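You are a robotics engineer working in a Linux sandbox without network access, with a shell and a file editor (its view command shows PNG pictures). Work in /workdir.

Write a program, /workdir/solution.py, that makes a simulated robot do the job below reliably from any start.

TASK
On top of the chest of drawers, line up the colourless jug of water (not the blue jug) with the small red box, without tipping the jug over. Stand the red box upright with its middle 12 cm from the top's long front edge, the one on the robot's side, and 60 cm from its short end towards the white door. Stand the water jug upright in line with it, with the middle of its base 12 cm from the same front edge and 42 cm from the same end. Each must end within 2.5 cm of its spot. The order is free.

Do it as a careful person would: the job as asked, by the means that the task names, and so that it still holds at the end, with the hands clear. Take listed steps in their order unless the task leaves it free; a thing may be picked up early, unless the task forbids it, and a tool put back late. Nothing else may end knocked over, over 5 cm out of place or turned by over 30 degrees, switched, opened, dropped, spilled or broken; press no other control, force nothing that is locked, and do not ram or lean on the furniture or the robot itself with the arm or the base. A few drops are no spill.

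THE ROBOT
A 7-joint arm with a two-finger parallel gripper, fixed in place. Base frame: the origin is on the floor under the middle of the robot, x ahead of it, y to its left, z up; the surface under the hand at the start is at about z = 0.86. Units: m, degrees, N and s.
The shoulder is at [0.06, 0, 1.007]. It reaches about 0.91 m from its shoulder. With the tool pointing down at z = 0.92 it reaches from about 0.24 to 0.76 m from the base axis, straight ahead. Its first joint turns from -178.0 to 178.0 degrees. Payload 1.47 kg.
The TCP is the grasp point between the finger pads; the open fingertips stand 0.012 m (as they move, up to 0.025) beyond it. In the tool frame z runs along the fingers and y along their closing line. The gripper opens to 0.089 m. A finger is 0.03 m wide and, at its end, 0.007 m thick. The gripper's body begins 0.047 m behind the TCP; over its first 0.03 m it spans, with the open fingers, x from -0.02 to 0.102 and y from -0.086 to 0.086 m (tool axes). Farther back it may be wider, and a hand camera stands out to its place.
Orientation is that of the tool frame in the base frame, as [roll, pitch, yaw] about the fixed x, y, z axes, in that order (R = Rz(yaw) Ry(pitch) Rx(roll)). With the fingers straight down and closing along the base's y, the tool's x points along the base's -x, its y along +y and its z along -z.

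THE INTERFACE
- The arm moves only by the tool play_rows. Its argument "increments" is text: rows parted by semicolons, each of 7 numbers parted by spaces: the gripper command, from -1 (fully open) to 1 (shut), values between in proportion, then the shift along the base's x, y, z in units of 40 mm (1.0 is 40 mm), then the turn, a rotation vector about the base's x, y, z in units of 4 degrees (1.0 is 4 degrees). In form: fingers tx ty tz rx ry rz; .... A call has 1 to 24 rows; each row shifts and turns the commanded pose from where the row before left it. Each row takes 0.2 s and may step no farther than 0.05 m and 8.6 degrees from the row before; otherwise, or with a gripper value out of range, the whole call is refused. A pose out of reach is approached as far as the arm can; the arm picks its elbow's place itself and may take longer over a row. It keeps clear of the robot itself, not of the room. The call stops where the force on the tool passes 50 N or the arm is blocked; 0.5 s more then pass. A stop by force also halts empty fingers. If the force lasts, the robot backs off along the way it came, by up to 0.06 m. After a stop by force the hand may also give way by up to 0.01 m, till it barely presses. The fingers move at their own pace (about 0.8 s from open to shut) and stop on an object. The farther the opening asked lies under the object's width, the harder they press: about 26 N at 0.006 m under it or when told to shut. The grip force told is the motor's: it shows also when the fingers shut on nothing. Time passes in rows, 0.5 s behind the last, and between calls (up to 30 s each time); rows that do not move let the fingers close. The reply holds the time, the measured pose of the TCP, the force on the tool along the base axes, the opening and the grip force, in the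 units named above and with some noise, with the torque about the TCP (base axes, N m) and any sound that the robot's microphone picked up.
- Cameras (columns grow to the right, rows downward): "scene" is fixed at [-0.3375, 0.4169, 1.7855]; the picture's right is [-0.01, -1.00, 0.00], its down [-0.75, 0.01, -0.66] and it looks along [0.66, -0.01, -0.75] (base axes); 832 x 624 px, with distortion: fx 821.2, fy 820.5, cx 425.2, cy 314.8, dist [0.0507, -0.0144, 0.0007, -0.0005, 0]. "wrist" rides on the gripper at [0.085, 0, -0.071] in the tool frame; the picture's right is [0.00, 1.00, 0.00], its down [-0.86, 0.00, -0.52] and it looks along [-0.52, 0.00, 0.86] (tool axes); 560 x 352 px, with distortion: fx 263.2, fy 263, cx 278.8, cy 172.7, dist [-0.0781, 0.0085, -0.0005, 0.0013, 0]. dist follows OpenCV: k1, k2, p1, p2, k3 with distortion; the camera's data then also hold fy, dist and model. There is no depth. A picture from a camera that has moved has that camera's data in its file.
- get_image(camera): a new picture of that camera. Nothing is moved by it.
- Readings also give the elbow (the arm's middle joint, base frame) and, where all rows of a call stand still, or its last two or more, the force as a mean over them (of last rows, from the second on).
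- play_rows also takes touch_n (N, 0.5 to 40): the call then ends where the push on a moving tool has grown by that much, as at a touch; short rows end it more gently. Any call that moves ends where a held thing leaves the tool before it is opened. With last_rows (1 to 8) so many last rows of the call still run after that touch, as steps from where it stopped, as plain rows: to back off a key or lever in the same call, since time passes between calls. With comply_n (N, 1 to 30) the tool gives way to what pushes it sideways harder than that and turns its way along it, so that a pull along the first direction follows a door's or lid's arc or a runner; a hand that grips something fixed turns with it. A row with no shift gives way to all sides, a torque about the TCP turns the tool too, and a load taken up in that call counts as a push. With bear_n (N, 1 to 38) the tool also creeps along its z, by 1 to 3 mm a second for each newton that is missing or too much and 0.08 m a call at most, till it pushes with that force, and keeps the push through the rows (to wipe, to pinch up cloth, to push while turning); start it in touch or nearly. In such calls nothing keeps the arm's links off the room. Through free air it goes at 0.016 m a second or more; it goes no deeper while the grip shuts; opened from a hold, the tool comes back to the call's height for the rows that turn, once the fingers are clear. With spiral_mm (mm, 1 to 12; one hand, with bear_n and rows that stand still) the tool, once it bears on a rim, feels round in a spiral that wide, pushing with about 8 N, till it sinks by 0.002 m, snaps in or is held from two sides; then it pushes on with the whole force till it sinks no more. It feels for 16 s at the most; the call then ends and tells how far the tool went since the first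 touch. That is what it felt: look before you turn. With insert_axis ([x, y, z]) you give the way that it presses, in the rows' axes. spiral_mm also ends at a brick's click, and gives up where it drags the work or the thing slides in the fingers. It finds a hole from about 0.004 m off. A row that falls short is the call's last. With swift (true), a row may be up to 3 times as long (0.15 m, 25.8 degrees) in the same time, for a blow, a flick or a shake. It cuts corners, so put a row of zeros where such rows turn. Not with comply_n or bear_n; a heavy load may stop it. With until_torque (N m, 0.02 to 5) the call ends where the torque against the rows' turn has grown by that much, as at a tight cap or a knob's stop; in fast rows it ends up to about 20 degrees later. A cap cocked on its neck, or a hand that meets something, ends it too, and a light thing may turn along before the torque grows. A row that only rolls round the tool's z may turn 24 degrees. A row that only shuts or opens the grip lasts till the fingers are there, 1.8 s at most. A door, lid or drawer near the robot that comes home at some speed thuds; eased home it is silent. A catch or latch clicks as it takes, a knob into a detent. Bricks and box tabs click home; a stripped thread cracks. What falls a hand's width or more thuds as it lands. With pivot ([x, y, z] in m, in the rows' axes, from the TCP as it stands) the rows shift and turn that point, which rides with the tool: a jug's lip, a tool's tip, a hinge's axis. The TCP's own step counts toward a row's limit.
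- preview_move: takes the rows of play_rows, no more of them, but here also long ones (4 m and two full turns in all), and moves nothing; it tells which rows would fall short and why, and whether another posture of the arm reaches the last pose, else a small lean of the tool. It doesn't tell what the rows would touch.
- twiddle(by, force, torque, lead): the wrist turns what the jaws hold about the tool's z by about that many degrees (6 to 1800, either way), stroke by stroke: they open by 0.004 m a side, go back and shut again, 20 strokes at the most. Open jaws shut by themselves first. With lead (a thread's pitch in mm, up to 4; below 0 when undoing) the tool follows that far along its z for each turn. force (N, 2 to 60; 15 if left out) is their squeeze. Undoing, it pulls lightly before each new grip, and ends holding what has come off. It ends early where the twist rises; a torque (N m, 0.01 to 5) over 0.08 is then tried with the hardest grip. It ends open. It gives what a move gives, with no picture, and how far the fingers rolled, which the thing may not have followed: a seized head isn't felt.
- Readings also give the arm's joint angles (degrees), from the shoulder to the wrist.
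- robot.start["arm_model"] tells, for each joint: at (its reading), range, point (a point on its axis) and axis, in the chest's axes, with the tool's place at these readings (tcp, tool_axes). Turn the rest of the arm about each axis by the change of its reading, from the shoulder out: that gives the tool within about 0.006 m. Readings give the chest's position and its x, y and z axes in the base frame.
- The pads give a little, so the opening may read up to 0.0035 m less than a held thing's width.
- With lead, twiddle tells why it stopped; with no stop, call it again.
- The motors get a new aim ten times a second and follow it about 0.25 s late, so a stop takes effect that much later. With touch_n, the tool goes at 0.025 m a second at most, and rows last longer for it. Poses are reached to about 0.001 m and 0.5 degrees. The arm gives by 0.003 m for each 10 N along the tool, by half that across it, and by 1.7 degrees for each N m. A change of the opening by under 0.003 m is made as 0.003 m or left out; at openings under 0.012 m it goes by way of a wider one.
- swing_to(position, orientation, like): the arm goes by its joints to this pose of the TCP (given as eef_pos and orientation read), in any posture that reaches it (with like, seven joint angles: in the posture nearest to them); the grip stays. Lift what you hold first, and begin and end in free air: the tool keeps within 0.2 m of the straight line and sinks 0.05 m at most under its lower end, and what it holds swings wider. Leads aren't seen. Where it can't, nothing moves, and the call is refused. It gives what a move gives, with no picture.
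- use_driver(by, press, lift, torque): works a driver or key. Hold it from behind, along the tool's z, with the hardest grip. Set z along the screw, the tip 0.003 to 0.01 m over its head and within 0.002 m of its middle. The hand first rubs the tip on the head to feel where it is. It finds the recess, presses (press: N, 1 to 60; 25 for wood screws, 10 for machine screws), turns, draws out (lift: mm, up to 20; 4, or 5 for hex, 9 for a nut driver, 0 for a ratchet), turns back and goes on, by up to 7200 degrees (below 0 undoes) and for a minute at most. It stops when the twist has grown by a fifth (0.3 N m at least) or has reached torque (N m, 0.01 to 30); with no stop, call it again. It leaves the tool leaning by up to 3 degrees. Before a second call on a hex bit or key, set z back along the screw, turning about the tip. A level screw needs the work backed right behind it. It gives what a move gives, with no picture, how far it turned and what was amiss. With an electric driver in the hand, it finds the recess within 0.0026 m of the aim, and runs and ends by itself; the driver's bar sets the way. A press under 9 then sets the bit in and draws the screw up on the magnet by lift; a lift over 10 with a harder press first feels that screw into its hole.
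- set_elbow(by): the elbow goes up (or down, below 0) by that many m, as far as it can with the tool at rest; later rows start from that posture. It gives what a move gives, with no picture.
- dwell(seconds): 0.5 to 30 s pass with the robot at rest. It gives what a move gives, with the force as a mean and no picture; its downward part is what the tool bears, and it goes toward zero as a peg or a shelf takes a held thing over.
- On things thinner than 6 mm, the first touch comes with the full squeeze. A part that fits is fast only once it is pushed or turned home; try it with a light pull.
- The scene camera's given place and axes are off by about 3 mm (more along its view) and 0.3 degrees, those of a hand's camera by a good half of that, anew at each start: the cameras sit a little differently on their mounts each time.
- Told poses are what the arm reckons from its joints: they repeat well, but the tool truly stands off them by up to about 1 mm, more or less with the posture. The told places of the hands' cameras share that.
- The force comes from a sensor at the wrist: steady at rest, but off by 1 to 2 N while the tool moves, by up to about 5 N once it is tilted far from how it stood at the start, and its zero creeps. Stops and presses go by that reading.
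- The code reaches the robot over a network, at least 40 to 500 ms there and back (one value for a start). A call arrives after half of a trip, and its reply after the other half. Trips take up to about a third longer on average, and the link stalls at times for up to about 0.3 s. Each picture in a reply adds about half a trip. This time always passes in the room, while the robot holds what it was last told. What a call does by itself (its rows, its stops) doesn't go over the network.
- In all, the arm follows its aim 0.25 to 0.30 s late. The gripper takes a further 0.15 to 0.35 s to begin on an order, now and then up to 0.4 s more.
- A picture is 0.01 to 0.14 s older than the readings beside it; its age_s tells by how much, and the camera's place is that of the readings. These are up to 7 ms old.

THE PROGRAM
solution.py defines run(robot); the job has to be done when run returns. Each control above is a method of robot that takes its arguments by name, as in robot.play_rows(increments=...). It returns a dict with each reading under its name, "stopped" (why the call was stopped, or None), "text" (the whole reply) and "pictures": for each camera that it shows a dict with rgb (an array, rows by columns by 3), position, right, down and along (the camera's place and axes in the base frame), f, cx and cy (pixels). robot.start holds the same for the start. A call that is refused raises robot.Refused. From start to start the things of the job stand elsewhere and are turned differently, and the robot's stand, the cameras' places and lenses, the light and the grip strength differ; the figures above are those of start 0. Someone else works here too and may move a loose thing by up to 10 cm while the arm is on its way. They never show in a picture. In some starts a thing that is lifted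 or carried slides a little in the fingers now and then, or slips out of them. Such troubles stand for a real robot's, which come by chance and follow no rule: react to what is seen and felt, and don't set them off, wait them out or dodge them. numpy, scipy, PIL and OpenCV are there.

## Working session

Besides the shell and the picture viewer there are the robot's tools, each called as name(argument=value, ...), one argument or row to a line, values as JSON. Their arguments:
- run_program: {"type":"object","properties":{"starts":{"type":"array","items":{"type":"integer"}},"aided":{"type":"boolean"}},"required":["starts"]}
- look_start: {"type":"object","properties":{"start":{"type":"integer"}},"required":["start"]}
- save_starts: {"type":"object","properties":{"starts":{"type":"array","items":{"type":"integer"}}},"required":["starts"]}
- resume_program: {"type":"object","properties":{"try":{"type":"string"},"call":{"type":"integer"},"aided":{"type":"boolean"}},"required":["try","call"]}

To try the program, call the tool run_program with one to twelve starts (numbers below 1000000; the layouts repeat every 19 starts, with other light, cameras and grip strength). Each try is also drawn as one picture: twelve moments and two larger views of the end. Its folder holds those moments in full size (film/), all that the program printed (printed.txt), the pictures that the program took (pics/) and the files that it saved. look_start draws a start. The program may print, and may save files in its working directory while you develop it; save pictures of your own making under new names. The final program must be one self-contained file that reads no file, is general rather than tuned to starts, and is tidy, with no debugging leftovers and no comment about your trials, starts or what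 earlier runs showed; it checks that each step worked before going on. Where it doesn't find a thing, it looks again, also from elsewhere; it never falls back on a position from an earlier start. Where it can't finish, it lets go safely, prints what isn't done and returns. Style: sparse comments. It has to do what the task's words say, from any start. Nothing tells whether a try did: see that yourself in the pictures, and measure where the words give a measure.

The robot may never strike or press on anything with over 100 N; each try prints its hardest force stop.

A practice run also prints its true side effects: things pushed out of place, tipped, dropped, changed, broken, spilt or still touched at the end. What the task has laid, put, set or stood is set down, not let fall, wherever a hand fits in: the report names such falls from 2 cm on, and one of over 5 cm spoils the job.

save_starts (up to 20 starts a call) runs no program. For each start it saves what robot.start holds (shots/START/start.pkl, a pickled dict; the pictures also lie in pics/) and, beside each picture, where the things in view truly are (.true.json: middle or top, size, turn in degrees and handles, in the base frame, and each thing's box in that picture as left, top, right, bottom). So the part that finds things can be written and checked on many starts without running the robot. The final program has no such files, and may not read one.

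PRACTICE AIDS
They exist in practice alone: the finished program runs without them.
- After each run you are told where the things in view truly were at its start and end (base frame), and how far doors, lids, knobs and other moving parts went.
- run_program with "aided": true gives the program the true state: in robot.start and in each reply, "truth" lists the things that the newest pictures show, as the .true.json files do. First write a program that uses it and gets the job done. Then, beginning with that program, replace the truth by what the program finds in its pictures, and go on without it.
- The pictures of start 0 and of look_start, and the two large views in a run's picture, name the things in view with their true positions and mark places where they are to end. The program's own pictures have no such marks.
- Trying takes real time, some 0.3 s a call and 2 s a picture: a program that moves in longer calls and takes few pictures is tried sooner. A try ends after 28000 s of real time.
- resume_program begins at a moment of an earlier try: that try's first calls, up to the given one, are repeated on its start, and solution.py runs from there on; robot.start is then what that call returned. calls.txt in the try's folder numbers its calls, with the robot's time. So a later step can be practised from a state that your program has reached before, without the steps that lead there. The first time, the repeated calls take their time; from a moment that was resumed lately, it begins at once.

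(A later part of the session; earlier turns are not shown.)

View /workdir/dev/z.png

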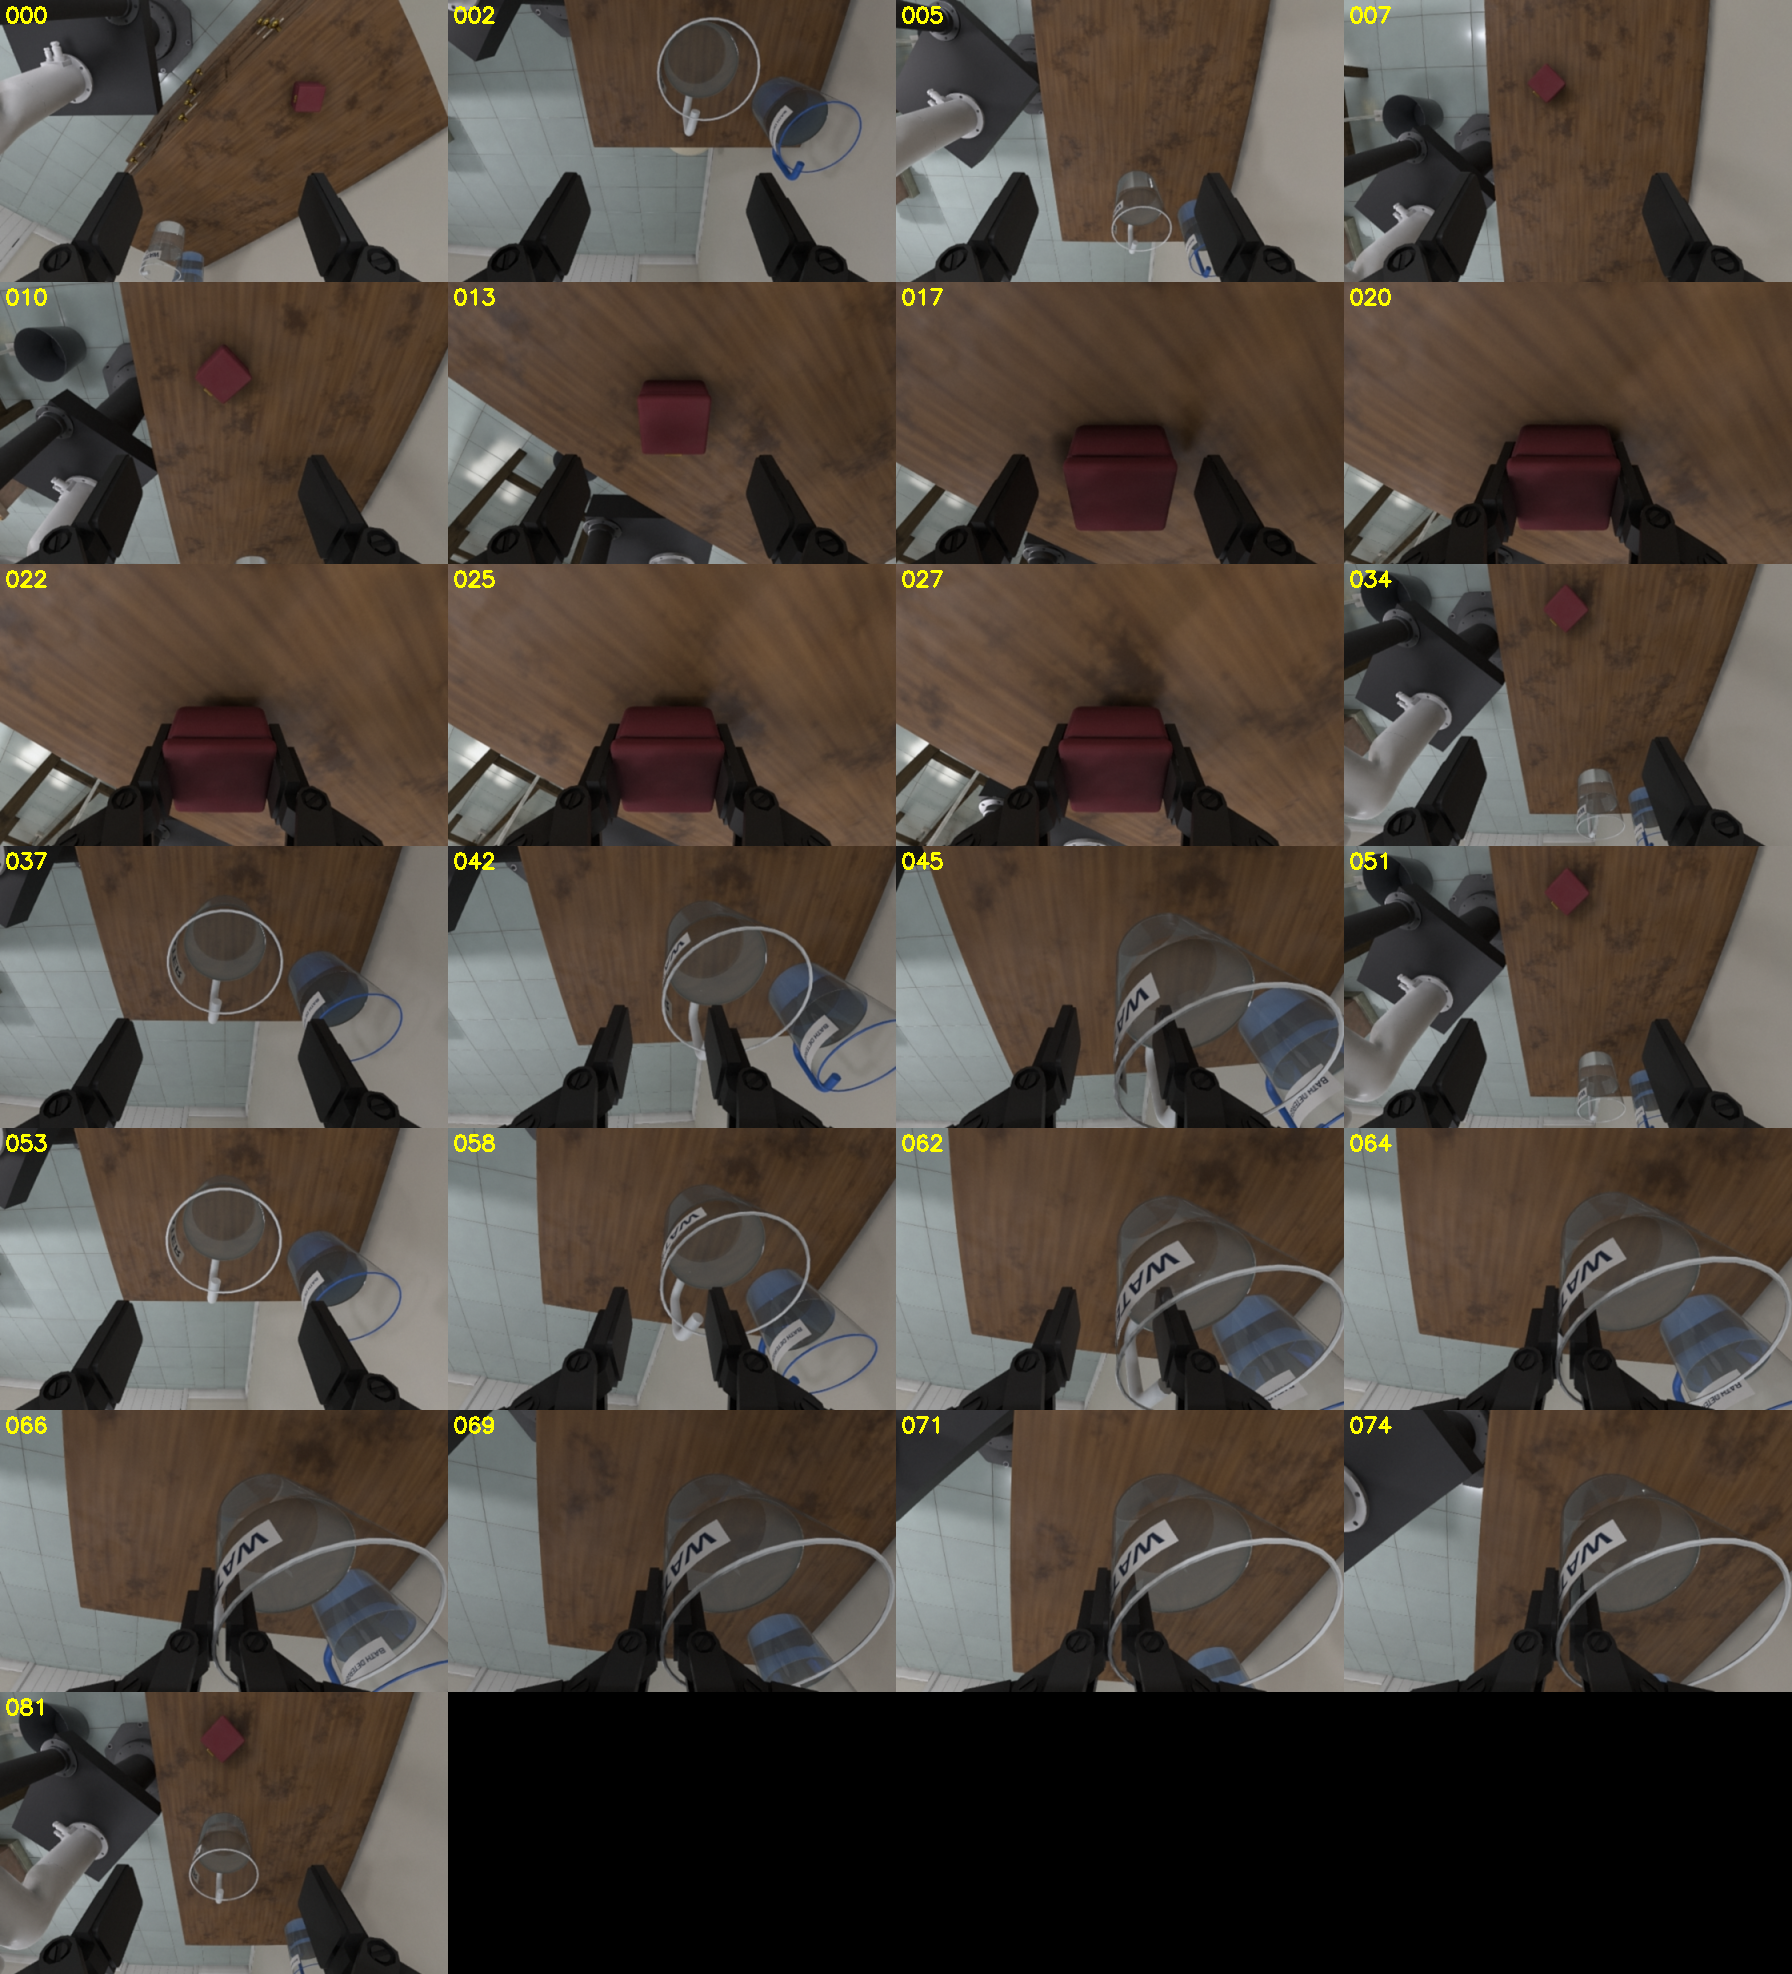

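```bash
cd /workdir/dev; cat build.sh; wc -l part1.py part2.py; cat part1.py
```

```text
cd /workdir/dev; (cat part1.py; echo; echo; cat part2.py) > core.py; cat core.py tracer.py > ../solution.py; python3 -c "import core"
  340 part1.py
  449 part2.py
  789 total
"""Line up the water jug with the red box on top of the chest of drawers."""
from collections import Counter
from contextlib import suppress
from dataclasses import dataclass

import cv2
import numpy as np
from scipy.optimize import least_squares
from scipy.spatial.transform import Rotation

BOX, JUG, BLUE = "red box", "water jug", "blue jug"
SPOTS = {BOX: (0.60, 0.12), JUG: (0.42, 0.12)}  # from the door end, from the front edge

TOP_Z, TOP_LENGTH, TOP_DEPTH = 0.86, 0.92, 0.42
BOX_WIDTH, BOX_HEIGHT, BOX_ROUNDING = 0.051, 0.037, 0.006
RIM_RADIUS, RIM_HEIGHT, WALL_SLOPE, HANDLE_REACH = 0.051, 0.135, 3.5, 0.095

SHOULDER = np.array([0.06, 0.0, 1.007])
WRIST_BACK, WRIST_OFFSET, WRIST_REACH, WRIST_RANGE = 0.247, 0.076, 0.632, 158

FULL_OPENING, ROW_TIME = 0.089, 0.2
TOOL_DOWN = Rotation.from_euler("xyz", [180, 0, 180], degrees=True)

TRAVEL_HEIGHT, HOVER, LIFT = 0.20, 0.06, 0.015
CREEP, LEG = 0.025, 0.10  # speed near things, and the way between two looks at a held thing
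VIEW_HEIGHT = {BOX: 0.20, JUG: 0.235}
SURVEY = ((0.14, 0.28, 0.0), (0.38, 0.33, 10.0), (0.62, 0.32, 20.0))  # from the door end, height, pitch
GRASP_HEIGHT = {BOX: 0.028, JUG: RIM_HEIGHT - 0.018}
OPENING = {BOX: FULL_OPENING, JUG: 0.044}
SQUEEZE = {BOX: BOX_WIDTH - 0.007, JUG: 0.0}
HELD_OPENING = {BOX: (0.046, 0.057), JUG: (0.002, 0.011)}
MAX_SLIDE, SAME_PLACE = 0.012, 0.022
TOLERANCES = (0.006, 0.012, 0.018)  # after no, one and more complete placings
ROUNDS = 20

UP = np.array([0.0, 0.0, 1.0])


def heading(degrees):
    a = np.radians(degrees)
    return np.stack([np.cos(a), np.sin(a), np.zeros_like(a)], -1)


def bearing(vector):
    return np.degrees(np.arctan2(vector[1], vector[0]))


def wrap(degrees, period=360):
    return (degrees + period / 2) % period - period / 2


def gap(a, b):
    return float(np.hypot(*(a[:2] - b[:2])))


@dataclass
class Top:
    """Front corner at the door end, and the bearing from the front edge to the wall."""
    corner: np.ndarray
    facing: float

    @property
    def axes(self):
        # Seen from the chest's front, the white door is on the right.
        return np.array([heading(self.facing + 90), heading(self.facing), UP])

    def point(self, along, inward, up=0.0):
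        return self.corner + np.stack(np.broadcast_arrays(along, inward, up), -1) @ self.axes

    def local(self, points):
        return (points - self.corner) @ self.axes.T

    def holds(self, point):
        along, inward, _ = self.local(point)
        return 0 < along < TOP_LENGTH and 0 < inward < TOP_DEPTH


@dataclass
class Thing:
    """Middle of the base, and the bearing of a jug's handle or the box's clasp."""
    base: np.ndarray
    turn: float
    turn_seen: bool


class Picture:
    def __init__(self, data, hiding=()):
        self.origin = np.array(data["position"], float)
        self.axes = np.array([data["right"], data["down"], data["along"]], float)
        self.focal = np.array([data["f"], data.get("fy", data["f"])], float)
        self.centre = np.array([data["cx"], data["cy"]], float)
        self.dist = data.get("dist", np.zeros(5))
        smooth = cv2.GaussianBlur(np.asarray(data["rgb"], np.float32), (0, 0), 0.7)
        self.red, self.green, self.blue = cv2.split(np.log(smooth + 4))
        warmth = self.red - self.blue
        self.warmth = warmth - np.median(warmth[self.blue >= np.percentile(self.blue, 80)])
        self.clear = np.zeros(warmth.shape, np.uint8)
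        self.clear[2:-2, 2:-2] = 1
        for corners in hiding:
            outline = cv2.convexHull(self.project(corners).astype(np.int32))
            cv2.fillConvexPoly(self.clear, outline, 0)

    def project(self, points):
        q = (points - self.origin) @ self.axes.T
        x, y = np.moveaxis(q[..., :2] / np.maximum(q[..., 2:], 1e-3), -1, 0)
        k1, k2, p1, p2, k3 = self.dist
        r = np.minimum(x * x + y * y, 2.0)
        scale = 1 + r * (k1 + r * (k2 + r * k3))
        bent = np.stack([x * scale + 2 * p1 * x * y + p2 * (r + 2 * x * x),
                         y * scale + 2 * p2 * x * y + p1 * (r + 2 * y * y)], -1)
        pixels = np.clip(bent * self.focal + self.centre, -9999, 9999)
        return np.where(q[..., 2:] > 0, pixels, -9999)

    def sample(self, channel, points):
        """Values of a channel at a 2-D array of points, and whether each is in view."""
        pixels = self.project(points).astype(np.float32)
        values = cv2.remap(channel, pixels, None, cv2.INTER_LINEAR, borderMode=cv2.BORDER_REPLICATE)
        return values, cv2.remap(self.clear, pixels, None, cv2.INTER_NEAREST) > 0

    def at_height(self, points, z):
        """Where the lines of sight through the points cross the height z."""
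        rays = points - self.origin
        return self.origin + rays * (z - self.origin[2]) / rays[..., 2:]


def rough_top(pictures):
    """Fit the top's outline to where the pictures show wood ending."""
    cell = 0.01
    steps = np.arange(-1.4, 1.4, cell)
    x, y = np.meshgrid(steps, steps)
    wood = np.zeros(x.shape, np.float32)
    for picture in pictures:
        warmth, seen = picture.sample(picture.warmth, np.dstack([x, y, np.full_like(x, TOP_Z)]))
        wood += np.clip((warmth - 0.3) / 0.1, -1, 1) * seen
    length, depth = round(TOP_LENGTH / cell), round(TOP_DEPTH / cell)
    along, inward = np.meshgrid(steps, steps[steps > 0])

    def sums(values, columns, rows):
        return cv2.boxFilter(values, -1, (columns, rows), anchor=(0, 0), normalize=False,
                             borderType=cv2.BORDER_CONSTANT)

    best, found = 0.0, None
    for facing in np.arange(-180.0, 180.0, 1.5):
        frame = Top(TOP_Z * UP, facing)
        cells = ((frame.point(along, inward)[..., :2] - steps[0]) / cell).astype(np.float32)
        turned = np.clip(cv2.remap(wood, cells, None, cv2.INTER_LINEAR), -1, 1)
        score = 0.02 * sums(turned, length, depth)
        for axis, span, line in ((0, depth, (length, 1)), (1, length, (1, depth))):
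            before, after = np.roll(turned, 1, axis), np.roll(turned, -1, axis)
            score += sums(np.maximum(np.minimum(after, -before), 0), *line)
            score += np.roll(sums(np.maximum(np.minimum(before, -after), 0), *line), -span, axis)
        score = score[:-depth, :-length]
        k = np.unravel_index(score.argmax(), score.shape)
        if score[k] > best:
            best, found = score[k], Top(frame.point(along[k], inward[k]), facing)
    return found if best > 80 else None


EDGES = {"front": (1, 0.0, -1), "back": (1, TOP_DEPTH, 1), "door": (0, 0.0, -1), "far": (0, TOP_LENGTH, 1)}


def edge_points(picture, top, edge, reach):
    """Points where wood ends against something brighter. The chest's sides are wood too,
    so an edge is only used when the camera looks out over it."""
    axis, place, outward = EDGES[edge]
    if (top.local(picture.origin)[axis] - place) * outward > -0.05:
        return np.empty((0, 3))
    side = 8
    across = np.arange(-reach - side * 0.001, reach + side * 0.001, 0.001)
    run = np.arange(0.02, (TOP_DEPTH, TOP_LENGTH)[axis] - 0.02, 0.01)
    grid = np.meshgrid(place + outward * across, run)
    points = top.point(grid[axis], grid[1 - axis])
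    blue, seen = picture.sample(picture.blue, points)
    warmth, _ = picture.sample(picture.warmth, points)
    fall = -np.gradient(cv2.GaussianBlur(warmth, (9, 1), 1.5), axis=1)
    rows, k = np.arange(len(run)), side + fall[:, side:-side].argmax(1)
    inside, outside = (rows, k - side), (rows, k + side)
    good = (seen[inside] & seen[outside] & (warmth[inside] > 0.2) & (warmth[inside] - warmth[outside] > 0.2)
            & (blue[outside] - blue[inside] > 0.3))
    return points[rows, k][good]


def fit_top(pictures, top):
    """Refine the top from its edges; None unless the front edge and the door end fit."""
    for reach in (0.06, 0.02, 0.01):
        marks = [(picture, edge, edge_points(picture, top, edge, reach)) for picture in pictures for edge in EDGES]

        def misses(p):
            trial = Top(p[:3], p[3])
            return [trial.local(picture.at_height(points, p[2]))[:, EDGES[edge][0]] - EDGES[edge][1]
                    for picture, edge, points in marks]

        p = least_squares(lambda p: np.concatenate([*misses(p), [p[2] - top.corner[2]]]),
                          [*top.corner, top.facing], loss="cauchy", f_scale=reach / 6, x_scale=[1, 1, 1, 100]).x
        top = Top(p[:3], p[3])
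    fitting = dict.fromkeys(EDGES, 0)
    for (_, edge, _), miss in zip(marks, misses(p)):
        fitting[edge] += np.sum(abs(miss) < 0.004)
    return top if fitting["front"] >= 20 and fitting["door"] >= 10 else None


def fit_box(picture, outline, guess, free_height):
    """Fit a rounded cuboid to a red outline by their extents in all directions."""
    directions = heading(np.arange(0.0, 360, 7.5))[:, :2]
    extents = outline @ directions.T
    tips = outline[extents.argmax(0)]
    open_view = cv2.erode(picture.clear, np.ones((5, 5), np.uint8))[tips[:, 1], tips[:, 0]] > 0
    if open_view.mean() < (0.25 if free_height else 0.6):
        return None
    directions, extents = directions[open_view], extents.max(0)[open_view] + 0.5
    half = BOX_WIDTH / 2 - BOX_ROUNDING
    metres = (guess - picture.origin) @ picture.axes[2] / picture.focal[0]

    def misses(p):
        ring = p[:3] + half * np.sqrt(2) * heading(p[3] + np.arange(45, 360, 90))
        corners = np.vstack([ring + BOX_ROUNDING * UP, ring + (BOX_HEIGHT - BOX_ROUNDING) * UP])
        rounding = BOX_ROUNDING * picture.focal[0] / ((corners - picture.origin) @ picture.axes[2])
        model = (picture.project(corners) @ directions.T + rounding[:, None]).max(0)
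        return np.append((model - extents) * metres, (p[2] - guess[2]) * (0.05 if free_height else 10))

    fit = min((least_squares(misses, [*guess, turn], loss="soft_l1", f_scale=0.001, x_scale=[1, 1, 1, 1000])
               for turn in (0.0, 30.0, 60.0)), key=lambda fit: fit.cost)
    return fit.x if np.sqrt(np.mean(fit.fun ** 2)) < 0.0012 + 0.6 * metres else None


def find_clasp(picture, base, turn):
    """Bearing of the box's side with the golden clasp, and whether it stood out."""
    channel = 2 * picture.green - picture.blue
    sides = turn + np.arange(0, 360, 90)
    out, across, up = (a.ravel()[:, None] for a in np.meshgrid(
        BOX_WIDTH / 2 + np.linspace(0, 0.004, 3), np.linspace(-0.004, 0.004, 5), np.linspace(0.024, 0.034, 6)))
    patches = np.array([base + out * heading(side) + across * heading(side + 90) + up * UP for side in sides])
    gold, seen = picture.sample(channel, patches)
    gold = np.percentile(np.where(seen, gold, 0), 90, axis=1)
    around, seen = picture.sample(channel, base + 0.06 * heading(np.arange(0.0, 360, 5))[None])
    wood = np.percentile(around[seen], 70) if seen.any() else np.inf
    return wrap(sides[gold.argmax()]), bool(gold.max() > max(wood + 0.15, np.sort(gold)[-2] + 0.2))


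def find_box(picture, top, held_at=None):
    mask = (picture.red + picture.blue - 2 * picture.green > 0.33) & (picture.red - picture.green > 0.3)
    mask = cv2.morphologyEx(mask.astype(np.uint8) & picture.clear, cv2.MORPH_OPEN, np.ones((3, 3), np.uint8))
    mask = cv2.morphologyEx(mask, cv2.MORPH_CLOSE, np.ones((5, 5), np.uint8))
    outlines = cv2.findContours(mask, cv2.RETR_EXTERNAL, cv2.CHAIN_APPROX_NONE)[0]
    for outline in sorted(outlines, key=cv2.contourArea, reverse=True)[:3]:
        outline = outline[:, 0]
        ray = np.append((outline.mean(0) - picture.centre) / picture.focal, 1) @ picture.axes
        guess = picture.at_height(picture.origin + ray, top.corner[2] + BOX_HEIGHT / 2) - BOX_HEIGHT / 2 * UP
        if held_at is not None:
            guess = held_at
        if len(outline) < 24 or not top.holds(guess):
            continue
        p = fit_box(picture, outline, guess, held_at is not None)
        if p is not None:
            return Thing(p[:3], *find_clasp(picture, p[:3], p[3]))
    return None


def fit_rim(picture, channel, centre, free_height=False):
    """Fit the rim to a thin bright line near centre; gives its middle and the share of it that was seen."""
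    spokes = heading(np.arange(0.0, 360, 4))
    rows, side = np.arange(len(spokes)), 8
    for reach in (0.012, 0.005):
        radii = RIM_RADIUS + np.arange(-reach - side * 0.0005, reach + side * 0.0005, 0.0005)
        points = centre + spokes[:, None] * radii[:, None]
        values, seen = picture.sample(channel, points)
        values = cv2.GaussianBlur(values, (7, 1), 1.5)
        middle, before, after = np.s_[:, side:-side], np.s_[:, :-2 * side], np.s_[:, 2 * side:]
        ridge = (values[middle] - np.maximum(values[before], values[after])) * (seen[before] & seen[after])
        k = ridge.argmax(1)
        marks = points[rows, k + side][ridge[rows, k] > 0.07]
        if len(marks) < 12:
            return centre, 0.0

        def misses(p):
            radial = np.hypot(*(picture.at_height(marks, p[2]) - p)[:, :2].T) - RIM_RADIUS
            return np.append(radial, (p[2] - centre[2]) * 0.02)

        count = 3 if free_height else 2
        fit = least_squares(lambda p: misses(np.append(p, centre[count:])), centre[:count],
                            loss="cauchy", f_scale=reach / 6)
        centre = np.append(fit.x, centre[count:])
    return centre, float(np.sum(abs(fit.fun[:-1]) < 0.0015) / len(spokes))


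def find_handle(picture, channel, rim):
    """Bearing of a jug's handle, and whether it stood out."""
    turns = np.arange(0.0, 360, 3)
    out = np.array([0.058, 0.065, 0.072, 0.079, 0.084, 0.085, 0.085, 0.085, 0.085])[:, None]
    down = np.array([0.012, 0.012, 0.012, 0.014, 0.022, 0.032, 0.042, 0.052, 0.062])[:, None]
    line = rim + heading(turns)[:, None] * out - down * UP
    sight = line - picture.origin
    across = np.cross(np.gradient(line, axis=1), sight)
    across *= 0.011 / np.linalg.norm(across, axis=-1, keepdims=True)
    (middle, left, right), seen = zip(*(picture.sample(channel, line + side * across) for side in (0, 1, -1)))
    score = (np.clip(middle - (left + right) / 2, -0.2, 0.6) * np.all(seen, axis=0)).mean(1)
    turn = turns[score.argmax()]
    rival = score[abs(wrap(turns - turn)) > 20].max()
    return wrap(turn), bool(score.max() > max(0.25, 1.6 * rival))


def find_jug(picture, top, name):
    """The water jug has a white rim, the other jug a blue one."""
    channel = picture.red if name == JUG else 0.7 * picture.blue - 1.2 * picture.red
    cell = 0.002
    points = top.point(*np.meshgrid(np.arange(-0.04, TOP_LENGTH + 0.04, cell),
                                    np.arange(-0.04, TOP_DEPTH + 0.04, cell)), RIM_HEIGHT)
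    values, seen = picture.sample(channel, points)
    ridge = cv2.morphologyEx(values, cv2.MORPH_TOPHAT, cv2.getStructuringElement(cv2.MORPH_ELLIPSE, (7, 7)))
    ridge = np.clip(ridge - 0.05, 0, 0.25) * seen
    radius = np.hypot(*np.mgrid[-32:33, -32:33]) * cell - RIM_RADIUS
    ring, flanks = abs(radius) < 0.0025, abs(abs(radius) - 0.008) < 0.0025
    votes = cv2.filter2D(ridge, -1, ring / ring.sum() - 0.7 * flanks / flanks.sum(), borderType=cv2.BORDER_CONSTANT)
    best, found = 0.4, None
    for _ in range(3):
        row, column = np.unravel_index(votes.argmax(), votes.shape)
        cv2.circle(votes, (int(column), int(row)), 10, -1.0, -1)
        rim, share = fit_rim(picture, channel, points[row, column])
        if share > best and top.holds(rim):
            best, found = share, rim
    if found is None:
        return None
    return Thing(found - RIM_HEIGHT * UP, *find_handle(picture, channel, found))


def finger_corners(position, rotation, opening):
    """Corners of boxes around each finger and its link, a little too large."""
    inner = opening / 2 - 0.0005
    tip = 0.026 - 0.013 * (opening / 0.089) ** 2
    shapes = [[(x, inner + y, z) for x in (-0.016, 0.016) for y, z in outline] for outline in (
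        ((0, tip), (0.009, tip), (0.018, -0.02), (0, -0.04)),
        ((0, -0.02), (0.022, -0.018), (0.050, -0.05), (0, -0.05)))]
    return [position + rotation.apply(np.array(shape) * [1, side, 1]) for shape in shapes for side in (1, -1)]


def arm_corners(position, rotation, elbow):
    """Corners of boxes around the upper arm, the forearm and the hand."""
    cube = np.array([(x, y, z) for x in (-1, 1) for y in (-1, 1) for z in (-1, 1)]) * 0.055
    joints = [SHOULDER, elbow, position - rotation.apply(WRIST_BACK * UP), position - rotation.apply(0.04 * UP)]
    return [np.vstack([a + cube, b + cube]) for a, b in zip(joints, joints[1:])]
```

```bash
cd /workdir/dev; cat part2.py
```

```text
class Trouble(Exception):
    """A step did not work out."""


class Blocked(Trouble):
    """Something stands in the way."""


@dataclass
class Pose:
    """A TCP pose: the tool hangs down, its camera looks along yaw, then it leans by roll and pitch."""
    position: np.ndarray
    yaw: float
    roll: float = 0.0
    pitch: float = 0.0

    @property
    def angles(self):
        return np.array([self.yaw, self.roll, self.pitch])

    @property
    def rotation(self):
        return Rotation.from_euler("ZXY", self.angles, degrees=True) * TOOL_DOWN

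    def moved(self, by):
        return Pose(self.position + by, *self.angles)

    def at_z(self, z):
        return self.moved((z - self.position[2]) * UP)

    def near(self, other, distance, degrees):
        return (np.linalg.norm(self.position - other.position) < distance
                and max(abs(self.angles - other.angles)) < degrees)

    def wrist_turn(self):
        """About what the last joint reads here."""
        return bearing(self.position - SHOULDER) - 180 - self.yaw

    def unwound(self):
        return Pose(self.position, self.yaw + self.wrist_turn() - wrap(self.wrist_turn()), self.roll, self.pitch)

    def in_reach(self):
        axis = self.rotation.apply(UP)
        wrist = self.position - WRIST_BACK * axis - SHOULDER
        return np.hypot(wrist @ axis, np.linalg.norm(np.cross(wrist, axis)) - WRIST_OFFSET) < WRIST_REACH

    def drawn_in(self, attitudes=()):
        """Moved towards the shoulder until it is in reach, also when turned to any of the attitudes."""
        place, inward = self.position, -0.005 * heading(bearing(self.position - SHOULDER))
        while gap(place, SHOULDER) > 0.3 and not all(Pose(place, *a).in_reach() for a in (self.angles, *attitudes)):
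            place = place + inward
        return Pose(place, *self.angles)

    def raised(self, z):
        """Straight above this pose: at z, or as near to it as the arm gets."""
        while z > self.position[2] and not self.at_z(z).in_reach():
            z -= 0.005
        return self.at_z(max(z, self.position[2]))


class Arm:
    def __init__(self, robot):
        self.robot, self.state, self.grip = robot, robot.start, -1.0

    @property
    def pose(self):
        rotation = Rotation.from_euler("xyz", self.state["orientation"], degrees=True)
        pose = Pose(np.array(self.state["eef_pos"]), *(rotation * TOOL_DOWN.inv()).as_euler("ZXY", degrees=True))
        pose.yaw += 360 * round((pose.wrist_turn() - self.state["joint angles"][6]) / 360)
        return pose

    @property
    def opening(self):
        return self.state["gripper_width"]

    @property
    def load(self):
        return -self.state["wrist_force"][2]

    def play(self, rows, **options):
        text = ";".join(" ".join(f"{value:.4f}" for value in (self.grip, *row)) for row in rows)
        self.state = self.robot.play_rows(increments=text, **options)

    def set_opening(self, width):
        self.grip = float(np.clip(1 - 2 * width / FULL_OPENING, -1, 1))
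        self.play(np.zeros((3, 6)))

    def open_to(self, width):
        for _ in range(3):
            if abs(self.opening - width) < 0.005:
                return
            self.set_opening(width)
        raise Trouble("the fingers do not move as told")

    def glide(self, goal, speed=0.2, **options):
        """Go straight to goal with a soft start and stop; tells whether the tool got there unhindered."""
        start = self.pose
        shift, turn = goal.position - start.position, goal.angles - start.angles
        rows = max(np.linalg.norm(shift) / (speed * ROW_TIME), np.linalg.norm(turn) / 7)
        pieces = int(rows // 22) + 1
        count = int(np.ceil(rows / pieces)) + 2
        pace = np.minimum(1, np.minimum(np.arange(count) + 1, count - np.arange(count)) / 3)
        done = np.append(0, np.cumsum(pace) / pace.sum())
        for piece in range(pieces):
            poses = [Pose(start.position + f * shift, *(start.angles + f * turn)) for f in (piece + done) / pieces]
            self.play([[*(b.position - a.position) / 0.04, *(b.rotation * a.rotation.inv()).as_rotvec(degrees=True) / 4]
                       for a, b in zip(poses, poses[1:])], **options)
            if self.state["stopped"]:
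                return False
        return self.pose.near(goal, 0.005, 3)

    def go(self, goal, speed=0.2, **options):
        if not self.glide(goal, speed, **options):
            raise Trouble(self.state["stopped"] or "the arm fell short")

    def picture(self, camera, pictures=None):
        data = (pictures or self.robot.get_image(camera=camera)["pictures"])[camera]
        pose = self.pose
        if camera == "wrist":
            return Picture(data, finger_corners(pose.position, pose.rotation, self.opening))
        return Picture(data, arm_corners(pose.position, pose.rotation, np.array(self.state["elbow"])))


def columns(name, thing):
    """A thing as upright cylinders: x, y, z of the upper end, radius."""
    if name == BOX:
        return [[*thing.base + BOX_HEIGHT * UP, BOX_WIDTH * 0.71]]
    rim = thing.base + RIM_HEIGHT * UP
    if not thing.turn_seen:
        return [[*rim, HANDLE_REACH]]
    return [[*rim, RIM_RADIUS + 0.002]] + [[*rim + out * heading(thing.turn), 0.012] for out in (0.065, 0.083)]


def hand_balls(pose, opening):
    """The hand as balls: x, y, z, radius."""
    half = opening / 2
    balls = [(0, side * y, z, r) for side in (1, -1) for y, z, r in (
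        (half, 0.005, 0.017), (half + 0.008, -0.022, 0.020), (half + 0.018, -0.050, 0.025), (0.062, -0.075, 0.026))]
    balls += [(0, 0, -0.09, 0.045), (0.088, 0, -0.073, 0.027), (0.06, 0, -0.11, 0.03),
              (-0.04, 0, -0.125, 0.04), (0, 0, -0.17, 0.06), (0, 0, -0.25, 0.07)]
    balls = np.array(balls)
    return np.column_stack([pose.position + pose.rotation.apply(balls[:, :3]), balls[:, 3]])


class Job:
    def __init__(self, robot):
        self.arm = Arm(robot)
        self.top = None
        self.things = {}
        self.held = None
        self.tried_grasps = []
        self.placings, self.failures = Counter(), Counter()

    @property
    def safe_z(self):
        return (self.top.corner[2] if self.top else TOP_Z) + TRAVEL_HEIGHT

    def spot(self, name):
        return self.top.point(*SPOTS[name])

    def miss(self, name):
        return gap(self.things[name].base, self.spot(name)) if name in self.things else np.inf

    def places(self):
        """A grid of places that are well on the top."""
        grid = np.meshgrid(np.arange(0.08, TOP_LENGTH - 0.07, 0.04), np.arange(0.07, TOP_DEPTH - 0.07, 0.03))
        return self.top.point(*grid).reshape(-1, 3)

    def note(self, picture, rough=False):
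        """Update what is known from a picture; returns the things that it shows."""
        seen = {}
        for name in (BOX, JUG, BLUE):
            if name == self.held:
                continue
            thing = find_box(picture, self.top) if name == BOX else find_jug(picture, self.top, name)
            if thing is None:
                continue
            known = self.things.get(name)
            if known and gap(known.base, thing.base) < SAME_PLACE:
                if rough:
                    thing = known
                elif known.turn_seen and not thing.turn_seen:
                    turn = known.turn + (wrap(thing.turn - known.turn, 90) if name == BOX else 0)
                    thing = Thing(thing.base, turn, True)
            seen[name] = self.things[name] = thing
        return seen

    def look(self, camera="wrist"):
        return self.note(self.arm.picture(camera), rough=camera != "wrist")

    def travel(self, goal):
        """Up, across above the jugs, and down."""
        start, end = self.arm.pose.raised(self.safe_z), goal.raised(self.safe_z)
        attitudes = np.linspace(start.angles, end.angles, 12)
        stops = [pose.at_z(max(self.safe_z, pose.position[2])).drawn_in(attitudes) for pose in (start, end)]
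        for pose in (start, *stops, end, goal):
            if not self.arm.pose.near(pose, 0.004, 2):
                self.arm.go(pose)

    def visit(self, along, inward, up, pitch=0.0, turn=0.0):
        """Bring the open hand over the top, with its camera looking towards the door end."""
        self.arm.open_to(FULL_OPENING)
        place = self.top.point(along, np.clip(inward, 0.06, TOP_DEPTH - 0.13), TRAVEL_HEIGHT)
        pose = Pose(place, self.top.facing - 90 + turn, 0.0, pitch).unwound()
        self.travel(pose.raised(self.top.corner[2] + up).drawn_in())

    def measure_top(self):
        pictures = [self.arm.picture(camera, self.arm.state["pictures"]) for camera in ("scene", "wrist")]
        first = pictures[0]
        for attempt in range(4):
            self.top = rough_top(pictures)
            if self.top is None:
                pose = self.arm.pose
                self.travel(Pose(pose.position, pose.yaw - 60).unwound().raised(TOP_Z + 0.35))
                pictures += [self.arm.picture("scene"), self.arm.picture("wrist")]
                continue
            views = []
            for along, up, pitch in SURVEY:
                self.visit(along + (0, 0.05, -0.05, 0.1)[attempt], 0.15, up, pitch)
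                views.append(self.arm.picture("wrist"))
            pictures += views
            self.top = fit_top(views, rough_top(pictures) or self.top)
            if self.top:
                self.note(first, rough=True)
                for picture in views:
                    self.note(picture)
                return
        raise Trouble("the edges of the top were not found")

    def search(self, name):
        self.things.pop(name, None)
        if name in self.look("scene"):
            return
        for inward, turn in ((0.15, 0.0), (0.28, 0.0), (0.15, -90.0)):
            for along in (0.75, 0.55, 0.35, 0.15):
                self.visit(along, inward, 0.32, 15.0, turn)
                if name in self.look() or name in self.look("scene"):
                    return
        raise Trouble(f"the {name} was not found")

    def locate(self, name):
        """Look at the thing from straight above it."""
        for turn in (0.0, 0.0, -45.0, -90.0, 0.0):
            if name not in self.things:
                self.search(name)
            expected = self.things[name].base
            self.visit(*self.top.local(expected)[:2], VIEW_HEIGHT[name], turn=turn)
            thing = self.look().get(name)
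            if thing is None:
                self.search(name)
            elif gap(thing.base, expected) < 0.04 and (thing.turn_seen or name == BOX):
                return thing
        raise Trouble(f"no clear view of the {name}")

    def room(self, name, balls, shifts):
        """For each shift of the balls, their distance to the wall and the other things."""
        centres = balls[:, :3] + shifts[:, None]
        room = TOP_DEPTH - self.top.local(centres)[..., 1]
        for other, thing in self.things.items():
            for x, y, z, radius in columns(other, thing) if other != name else ():
                aside = np.hypot(centres[..., 0] - x, centres[..., 1] - y) - radius
                above = centres[..., 2] - z
                room = np.minimum(room, np.where(above > 0, np.hypot(np.maximum(aside, 0), above), aside))
        return (room - balls[:, 3]).min(1)

    def grasps(self, name):
        """Possible grasps with their drawbacks: the box by two sides, the jug by its wall."""
        thing = self.things[name]
        middle = thing.base + GRASP_HEIGHT[name] * UP
        wall = RIM_RADIUS - 0.0015 - (RIM_HEIGHT - GRASP_HEIGHT[JUG]) * np.tan(np.radians(WALL_SLOPE))
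        for pitch in (0.0, 8.0, -8.0, 16.0, -16.0, 24.0, -24.0):
            if name == BOX:
                for turn in (0, 90, 180, 270):
                    on_clasp = thing.turn_seen and turn % 180
                    pose = Pose(middle + 0.0003 * abs(pitch) * UP, thing.turn + turn, 0.0, pitch)
                    yield pose, abs(pitch) / 4 + (5 if on_clasp else 0)
                continue
            for turn in range(0, 360, 15):
                spoke = self.top.facing + turn
                for side in (1, -1) if abs(wrap(spoke - thing.turn)) >= 60 else ():
                    pose = Pose(middle + wall * heading(spoke), spoke + 90 * side, WALL_SLOPE * side, pitch)
                    yield pose, abs(pitch) / 4 + abs(turn - 180) / 180

    def choose_grasp(self, name, goal):
        shift = goal - self.things[name].base
        ends = np.array([0 * shift, shift])
        options = []
        for pose, cost in self.grasps(name):
            pose = pose.unwound()
            hovers = [pose.moved(end + HOVER * UP) for end in ends]
            if all(hover.in_reach() and abs(hover.wrist_turn()) < WRIST_RANGE for hover in hovers):
                room = self.room(name, hand_balls(pose, OPENING[name]), ends).min()
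                if room > 0.003:
                    cost += abs(pose.yaw - self.arm.pose.yaw) / 180 + 400 * max(0, 0.025 - room)
                    cost += 2 * sum(pose.near(tried, 0.008, 5) for tried in self.tried_grasps)
                    options.append((cost, pose))
        if not options:
            raise Blocked("there is no grasp with room and in reach")
        self.tried_grasps.append(min(options, key=lambda option: option[0])[1])
        return self.tried_grasps[-1]

    def route(self, name, grasp, goal):
        """The shortest way to goal, with one bend at most, that keeps clear; as places of the thing's base."""
        thing = self.things[name]
        carried = np.array(columns(name, thing))
        carried[:, 2] = thing.base[2]
        balls = np.vstack([carried, hand_balls(grasp, OPENING[name])])
        first, last = self.room(name, balls, np.array([thing.base, goal]) - thing.base)
        options = []
        for way in [[thing.base, goal]] + [[thing.base, bend, goal] for bend in self.places()]:
            legs = list(zip(way, way[1:]))
            places = np.vstack([np.linspace(a, b, int(gap(a, b) / 0.01) + 2) for a, b in legs])
            room = self.room(name, balls, places - thing.base)
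            if room.min() > min(0.008, first - 0.002) and last > 0:
                cost = sum(gap(a, b) for a, b in legs) + 0.03 * len(legs) + np.maximum(0, 0.03 - room).sum()
                options.append((cost, legs))
        if not options:
            raise Blocked("its way is blocked")
        legs = min(options, key=lambda option: option[0])[1]
        return [place for a, b in legs for place in np.linspace(a, b, int(gap(a, b) / LEG) + 2)[1:]]

    def offset_in_hand(self, name, expected):
        """Where the thing's base is from the TCP, seen from close by; None if it isn't about where expected."""
        picture, tcp = self.arm.picture("wrist"), self.arm.pose.position
        if name == BOX:
            box = find_box(picture, self.top, tcp + expected)
            return box and box.base - tcp
        rim, share = fit_rim(picture, picture.red, tcp + expected + RIM_HEIGHT * UP, free_height=True)
        return rim - RIM_HEIGHT * UP - tcp if share > 0.2 else None

    def approach(self, name, goal):
        """Get the open fingers round the thing; gives its offset from the TCP and its way to goal."""
        arm = self.arm
        planned = self.locate(name)
        grasp = self.choose_grasp(name, goal)
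        arm.open_to(OPENING[name])
        self.travel(grasp.moved(HOVER * UP))
        thing = self.look().get(name)
        if thing is None or gap(thing.base, planned.base) > SAME_PLACE:
            raise Trouble("it is no longer where it was")
        twist = wrap(thing.turn - planned.turn, 90 if name == BOX else 360)
        if abs(twist) > 20:
            raise Trouble("it is no longer turned as it was")
        grasp = grasp.moved(thing.base - planned.base)
        grasp.yaw += twist if name == BOX else 0
        if self.room(name, hand_balls(grasp, OPENING[name]), np.zeros((1, 3)))[0] < 0:
            raise Blocked("something stands too near it")
        way = self.route(name, grasp, goal)
        arm.go(grasp.moved((HOVER - 0.008) * UP))
        arm.go(grasp, CREEP, touch_n=5)
        expected = thing.base - arm.pose.position
        offset = self.offset_in_hand(name, expected)
        if offset is None or gap(offset, expected) > 0.008:
            raise Trouble("it is not between the fingers")
        return offset, way

    def check_hold(self, name, expected):
        narrowest, widest = HELD_OPENING[name]
        if not narrowest < self.arm.opening < widest:
            raise Trouble("it is not held")
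        offset = self.offset_in_hand(name, expected)
        if offset is None:
            raise Trouble("it is not seen in the fingers")
        return offset

    def carry(self, name, goal):
        """Take the thing and carry it low and slowly to goal, watching and feeling the hold on the way."""
        arm = self.arm
        offset, way = self.approach(name, goal)
        empty, self.held = arm.load, name
        arm.set_opening(SQUEEZE[name])
        first = offset = self.check_hold(name, offset)
        grasp = arm.pose
        start = grasp.position + first
        for place, guard in [(start, {})] + [(place, {"touch_n": 2.5}) for place in way]:
            arm.go(Pose(np.append(place[:2], start[2] + LIFT) - offset, *grasp.angles), CREEP, **guard)
            offset = self.check_hold(name, offset)
            self.things[name].base = self.top.point(*self.top.local(arm.pose.position + offset)[:2])
            if np.linalg.norm(offset - first) > MAX_SLIDE:
                raise Trouble("it has slid in the fingers")
            if name == JUG and arm.load - empty < 1.5:
                raise Trouble("its weight is not on the hand")

    def let_go(self):
        """Set down what is held, open the fingers and draw the hand straight up."""
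        arm, name = self.arm, self.held
        if name:
            if arm.opening > HELD_OPENING[name][0]:
                arm.glide(arm.pose.at_z(self.top.corner[2] + GRASP_HEIGHT[name] - 0.004), CREEP / 2, touch_n=4)
            arm.open_to(OPENING[name])
            self.held = None
        if arm.pose.position[2] < self.safe_z - 0.005:
            arm.glide(arm.pose.raised(self.safe_z), 0.08)

    def attempt(self, name, goal):
        """One go at moving the thing; False if something stood in the way."""
        blocked = False
        try:
            self.carry(name, goal)
            self.placings[name] += 1
        except (Trouble, self.arm.robot.Refused) as trouble:
            print(f"Moving the {name}: {trouble}.")
            self.failures[name] += 1
            blocked = isinstance(trouble, Blocked)
        self.let_go()
        return not blocked

    def make_way(self):
        """Stand the jug aside, clear of the box and its spot."""
        jug = self.locate(JUG)
        taken = [self.spot(BOX)] + [thing.base for name, thing in self.things.items() if name != JUG]
        free = [place for place in self.places() if all(gap(place, other) > 0.22 for other in taken)]
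        if free:
            self.attempt(JUG, min(free, key=lambda place: gap(place, jug.base)))

    def review(self):
        """Look at the spots with the hand clear; gives the things that are not on theirs yet."""
        self.visit(SPOTS[BOX][0] - 0.04, SPOTS[BOX][1], 0.3)
        seen = self.look()
        for name in SPOTS:
            if name not in seen and self.miss(name) < SAME_PLACE:
                self.locate(name)
        return [name for name in SPOTS if self.miss(name) > TOLERANCES[min(self.placings[name], 2)]]

    def work(self):
        self.measure_top()
        wanted = [BOX, JUG]
        for _ in range(ROUNDS):
            wanted.sort(key=lambda name: self.failures[name] // 4)
            if not any(self.attempt(name, self.spot(name)) for name in wanted) and BOX in wanted:
                self.make_way()
            wanted = self.review()
            if not wanted:
                return


def run(robot):
    job = Job(robot)
    try:
        job.work()
    except (Trouble, robot.Refused) as trouble:
        print(f"Not done: the box and the jug are not known to be lined up ({trouble}).")
        with suppress(Trouble, robot.Refused):
            job.let_go()
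        return
    for name in SPOTS:
        miss = job.miss(name)
        where = f"stands {miss * 100:.1f} cm from its spot" if np.isfinite(miss) else "was not found"
        print(f"{'Done' if miss <= TOLERANCES[-1] else 'Not done'}: the {name} {where}.")
```

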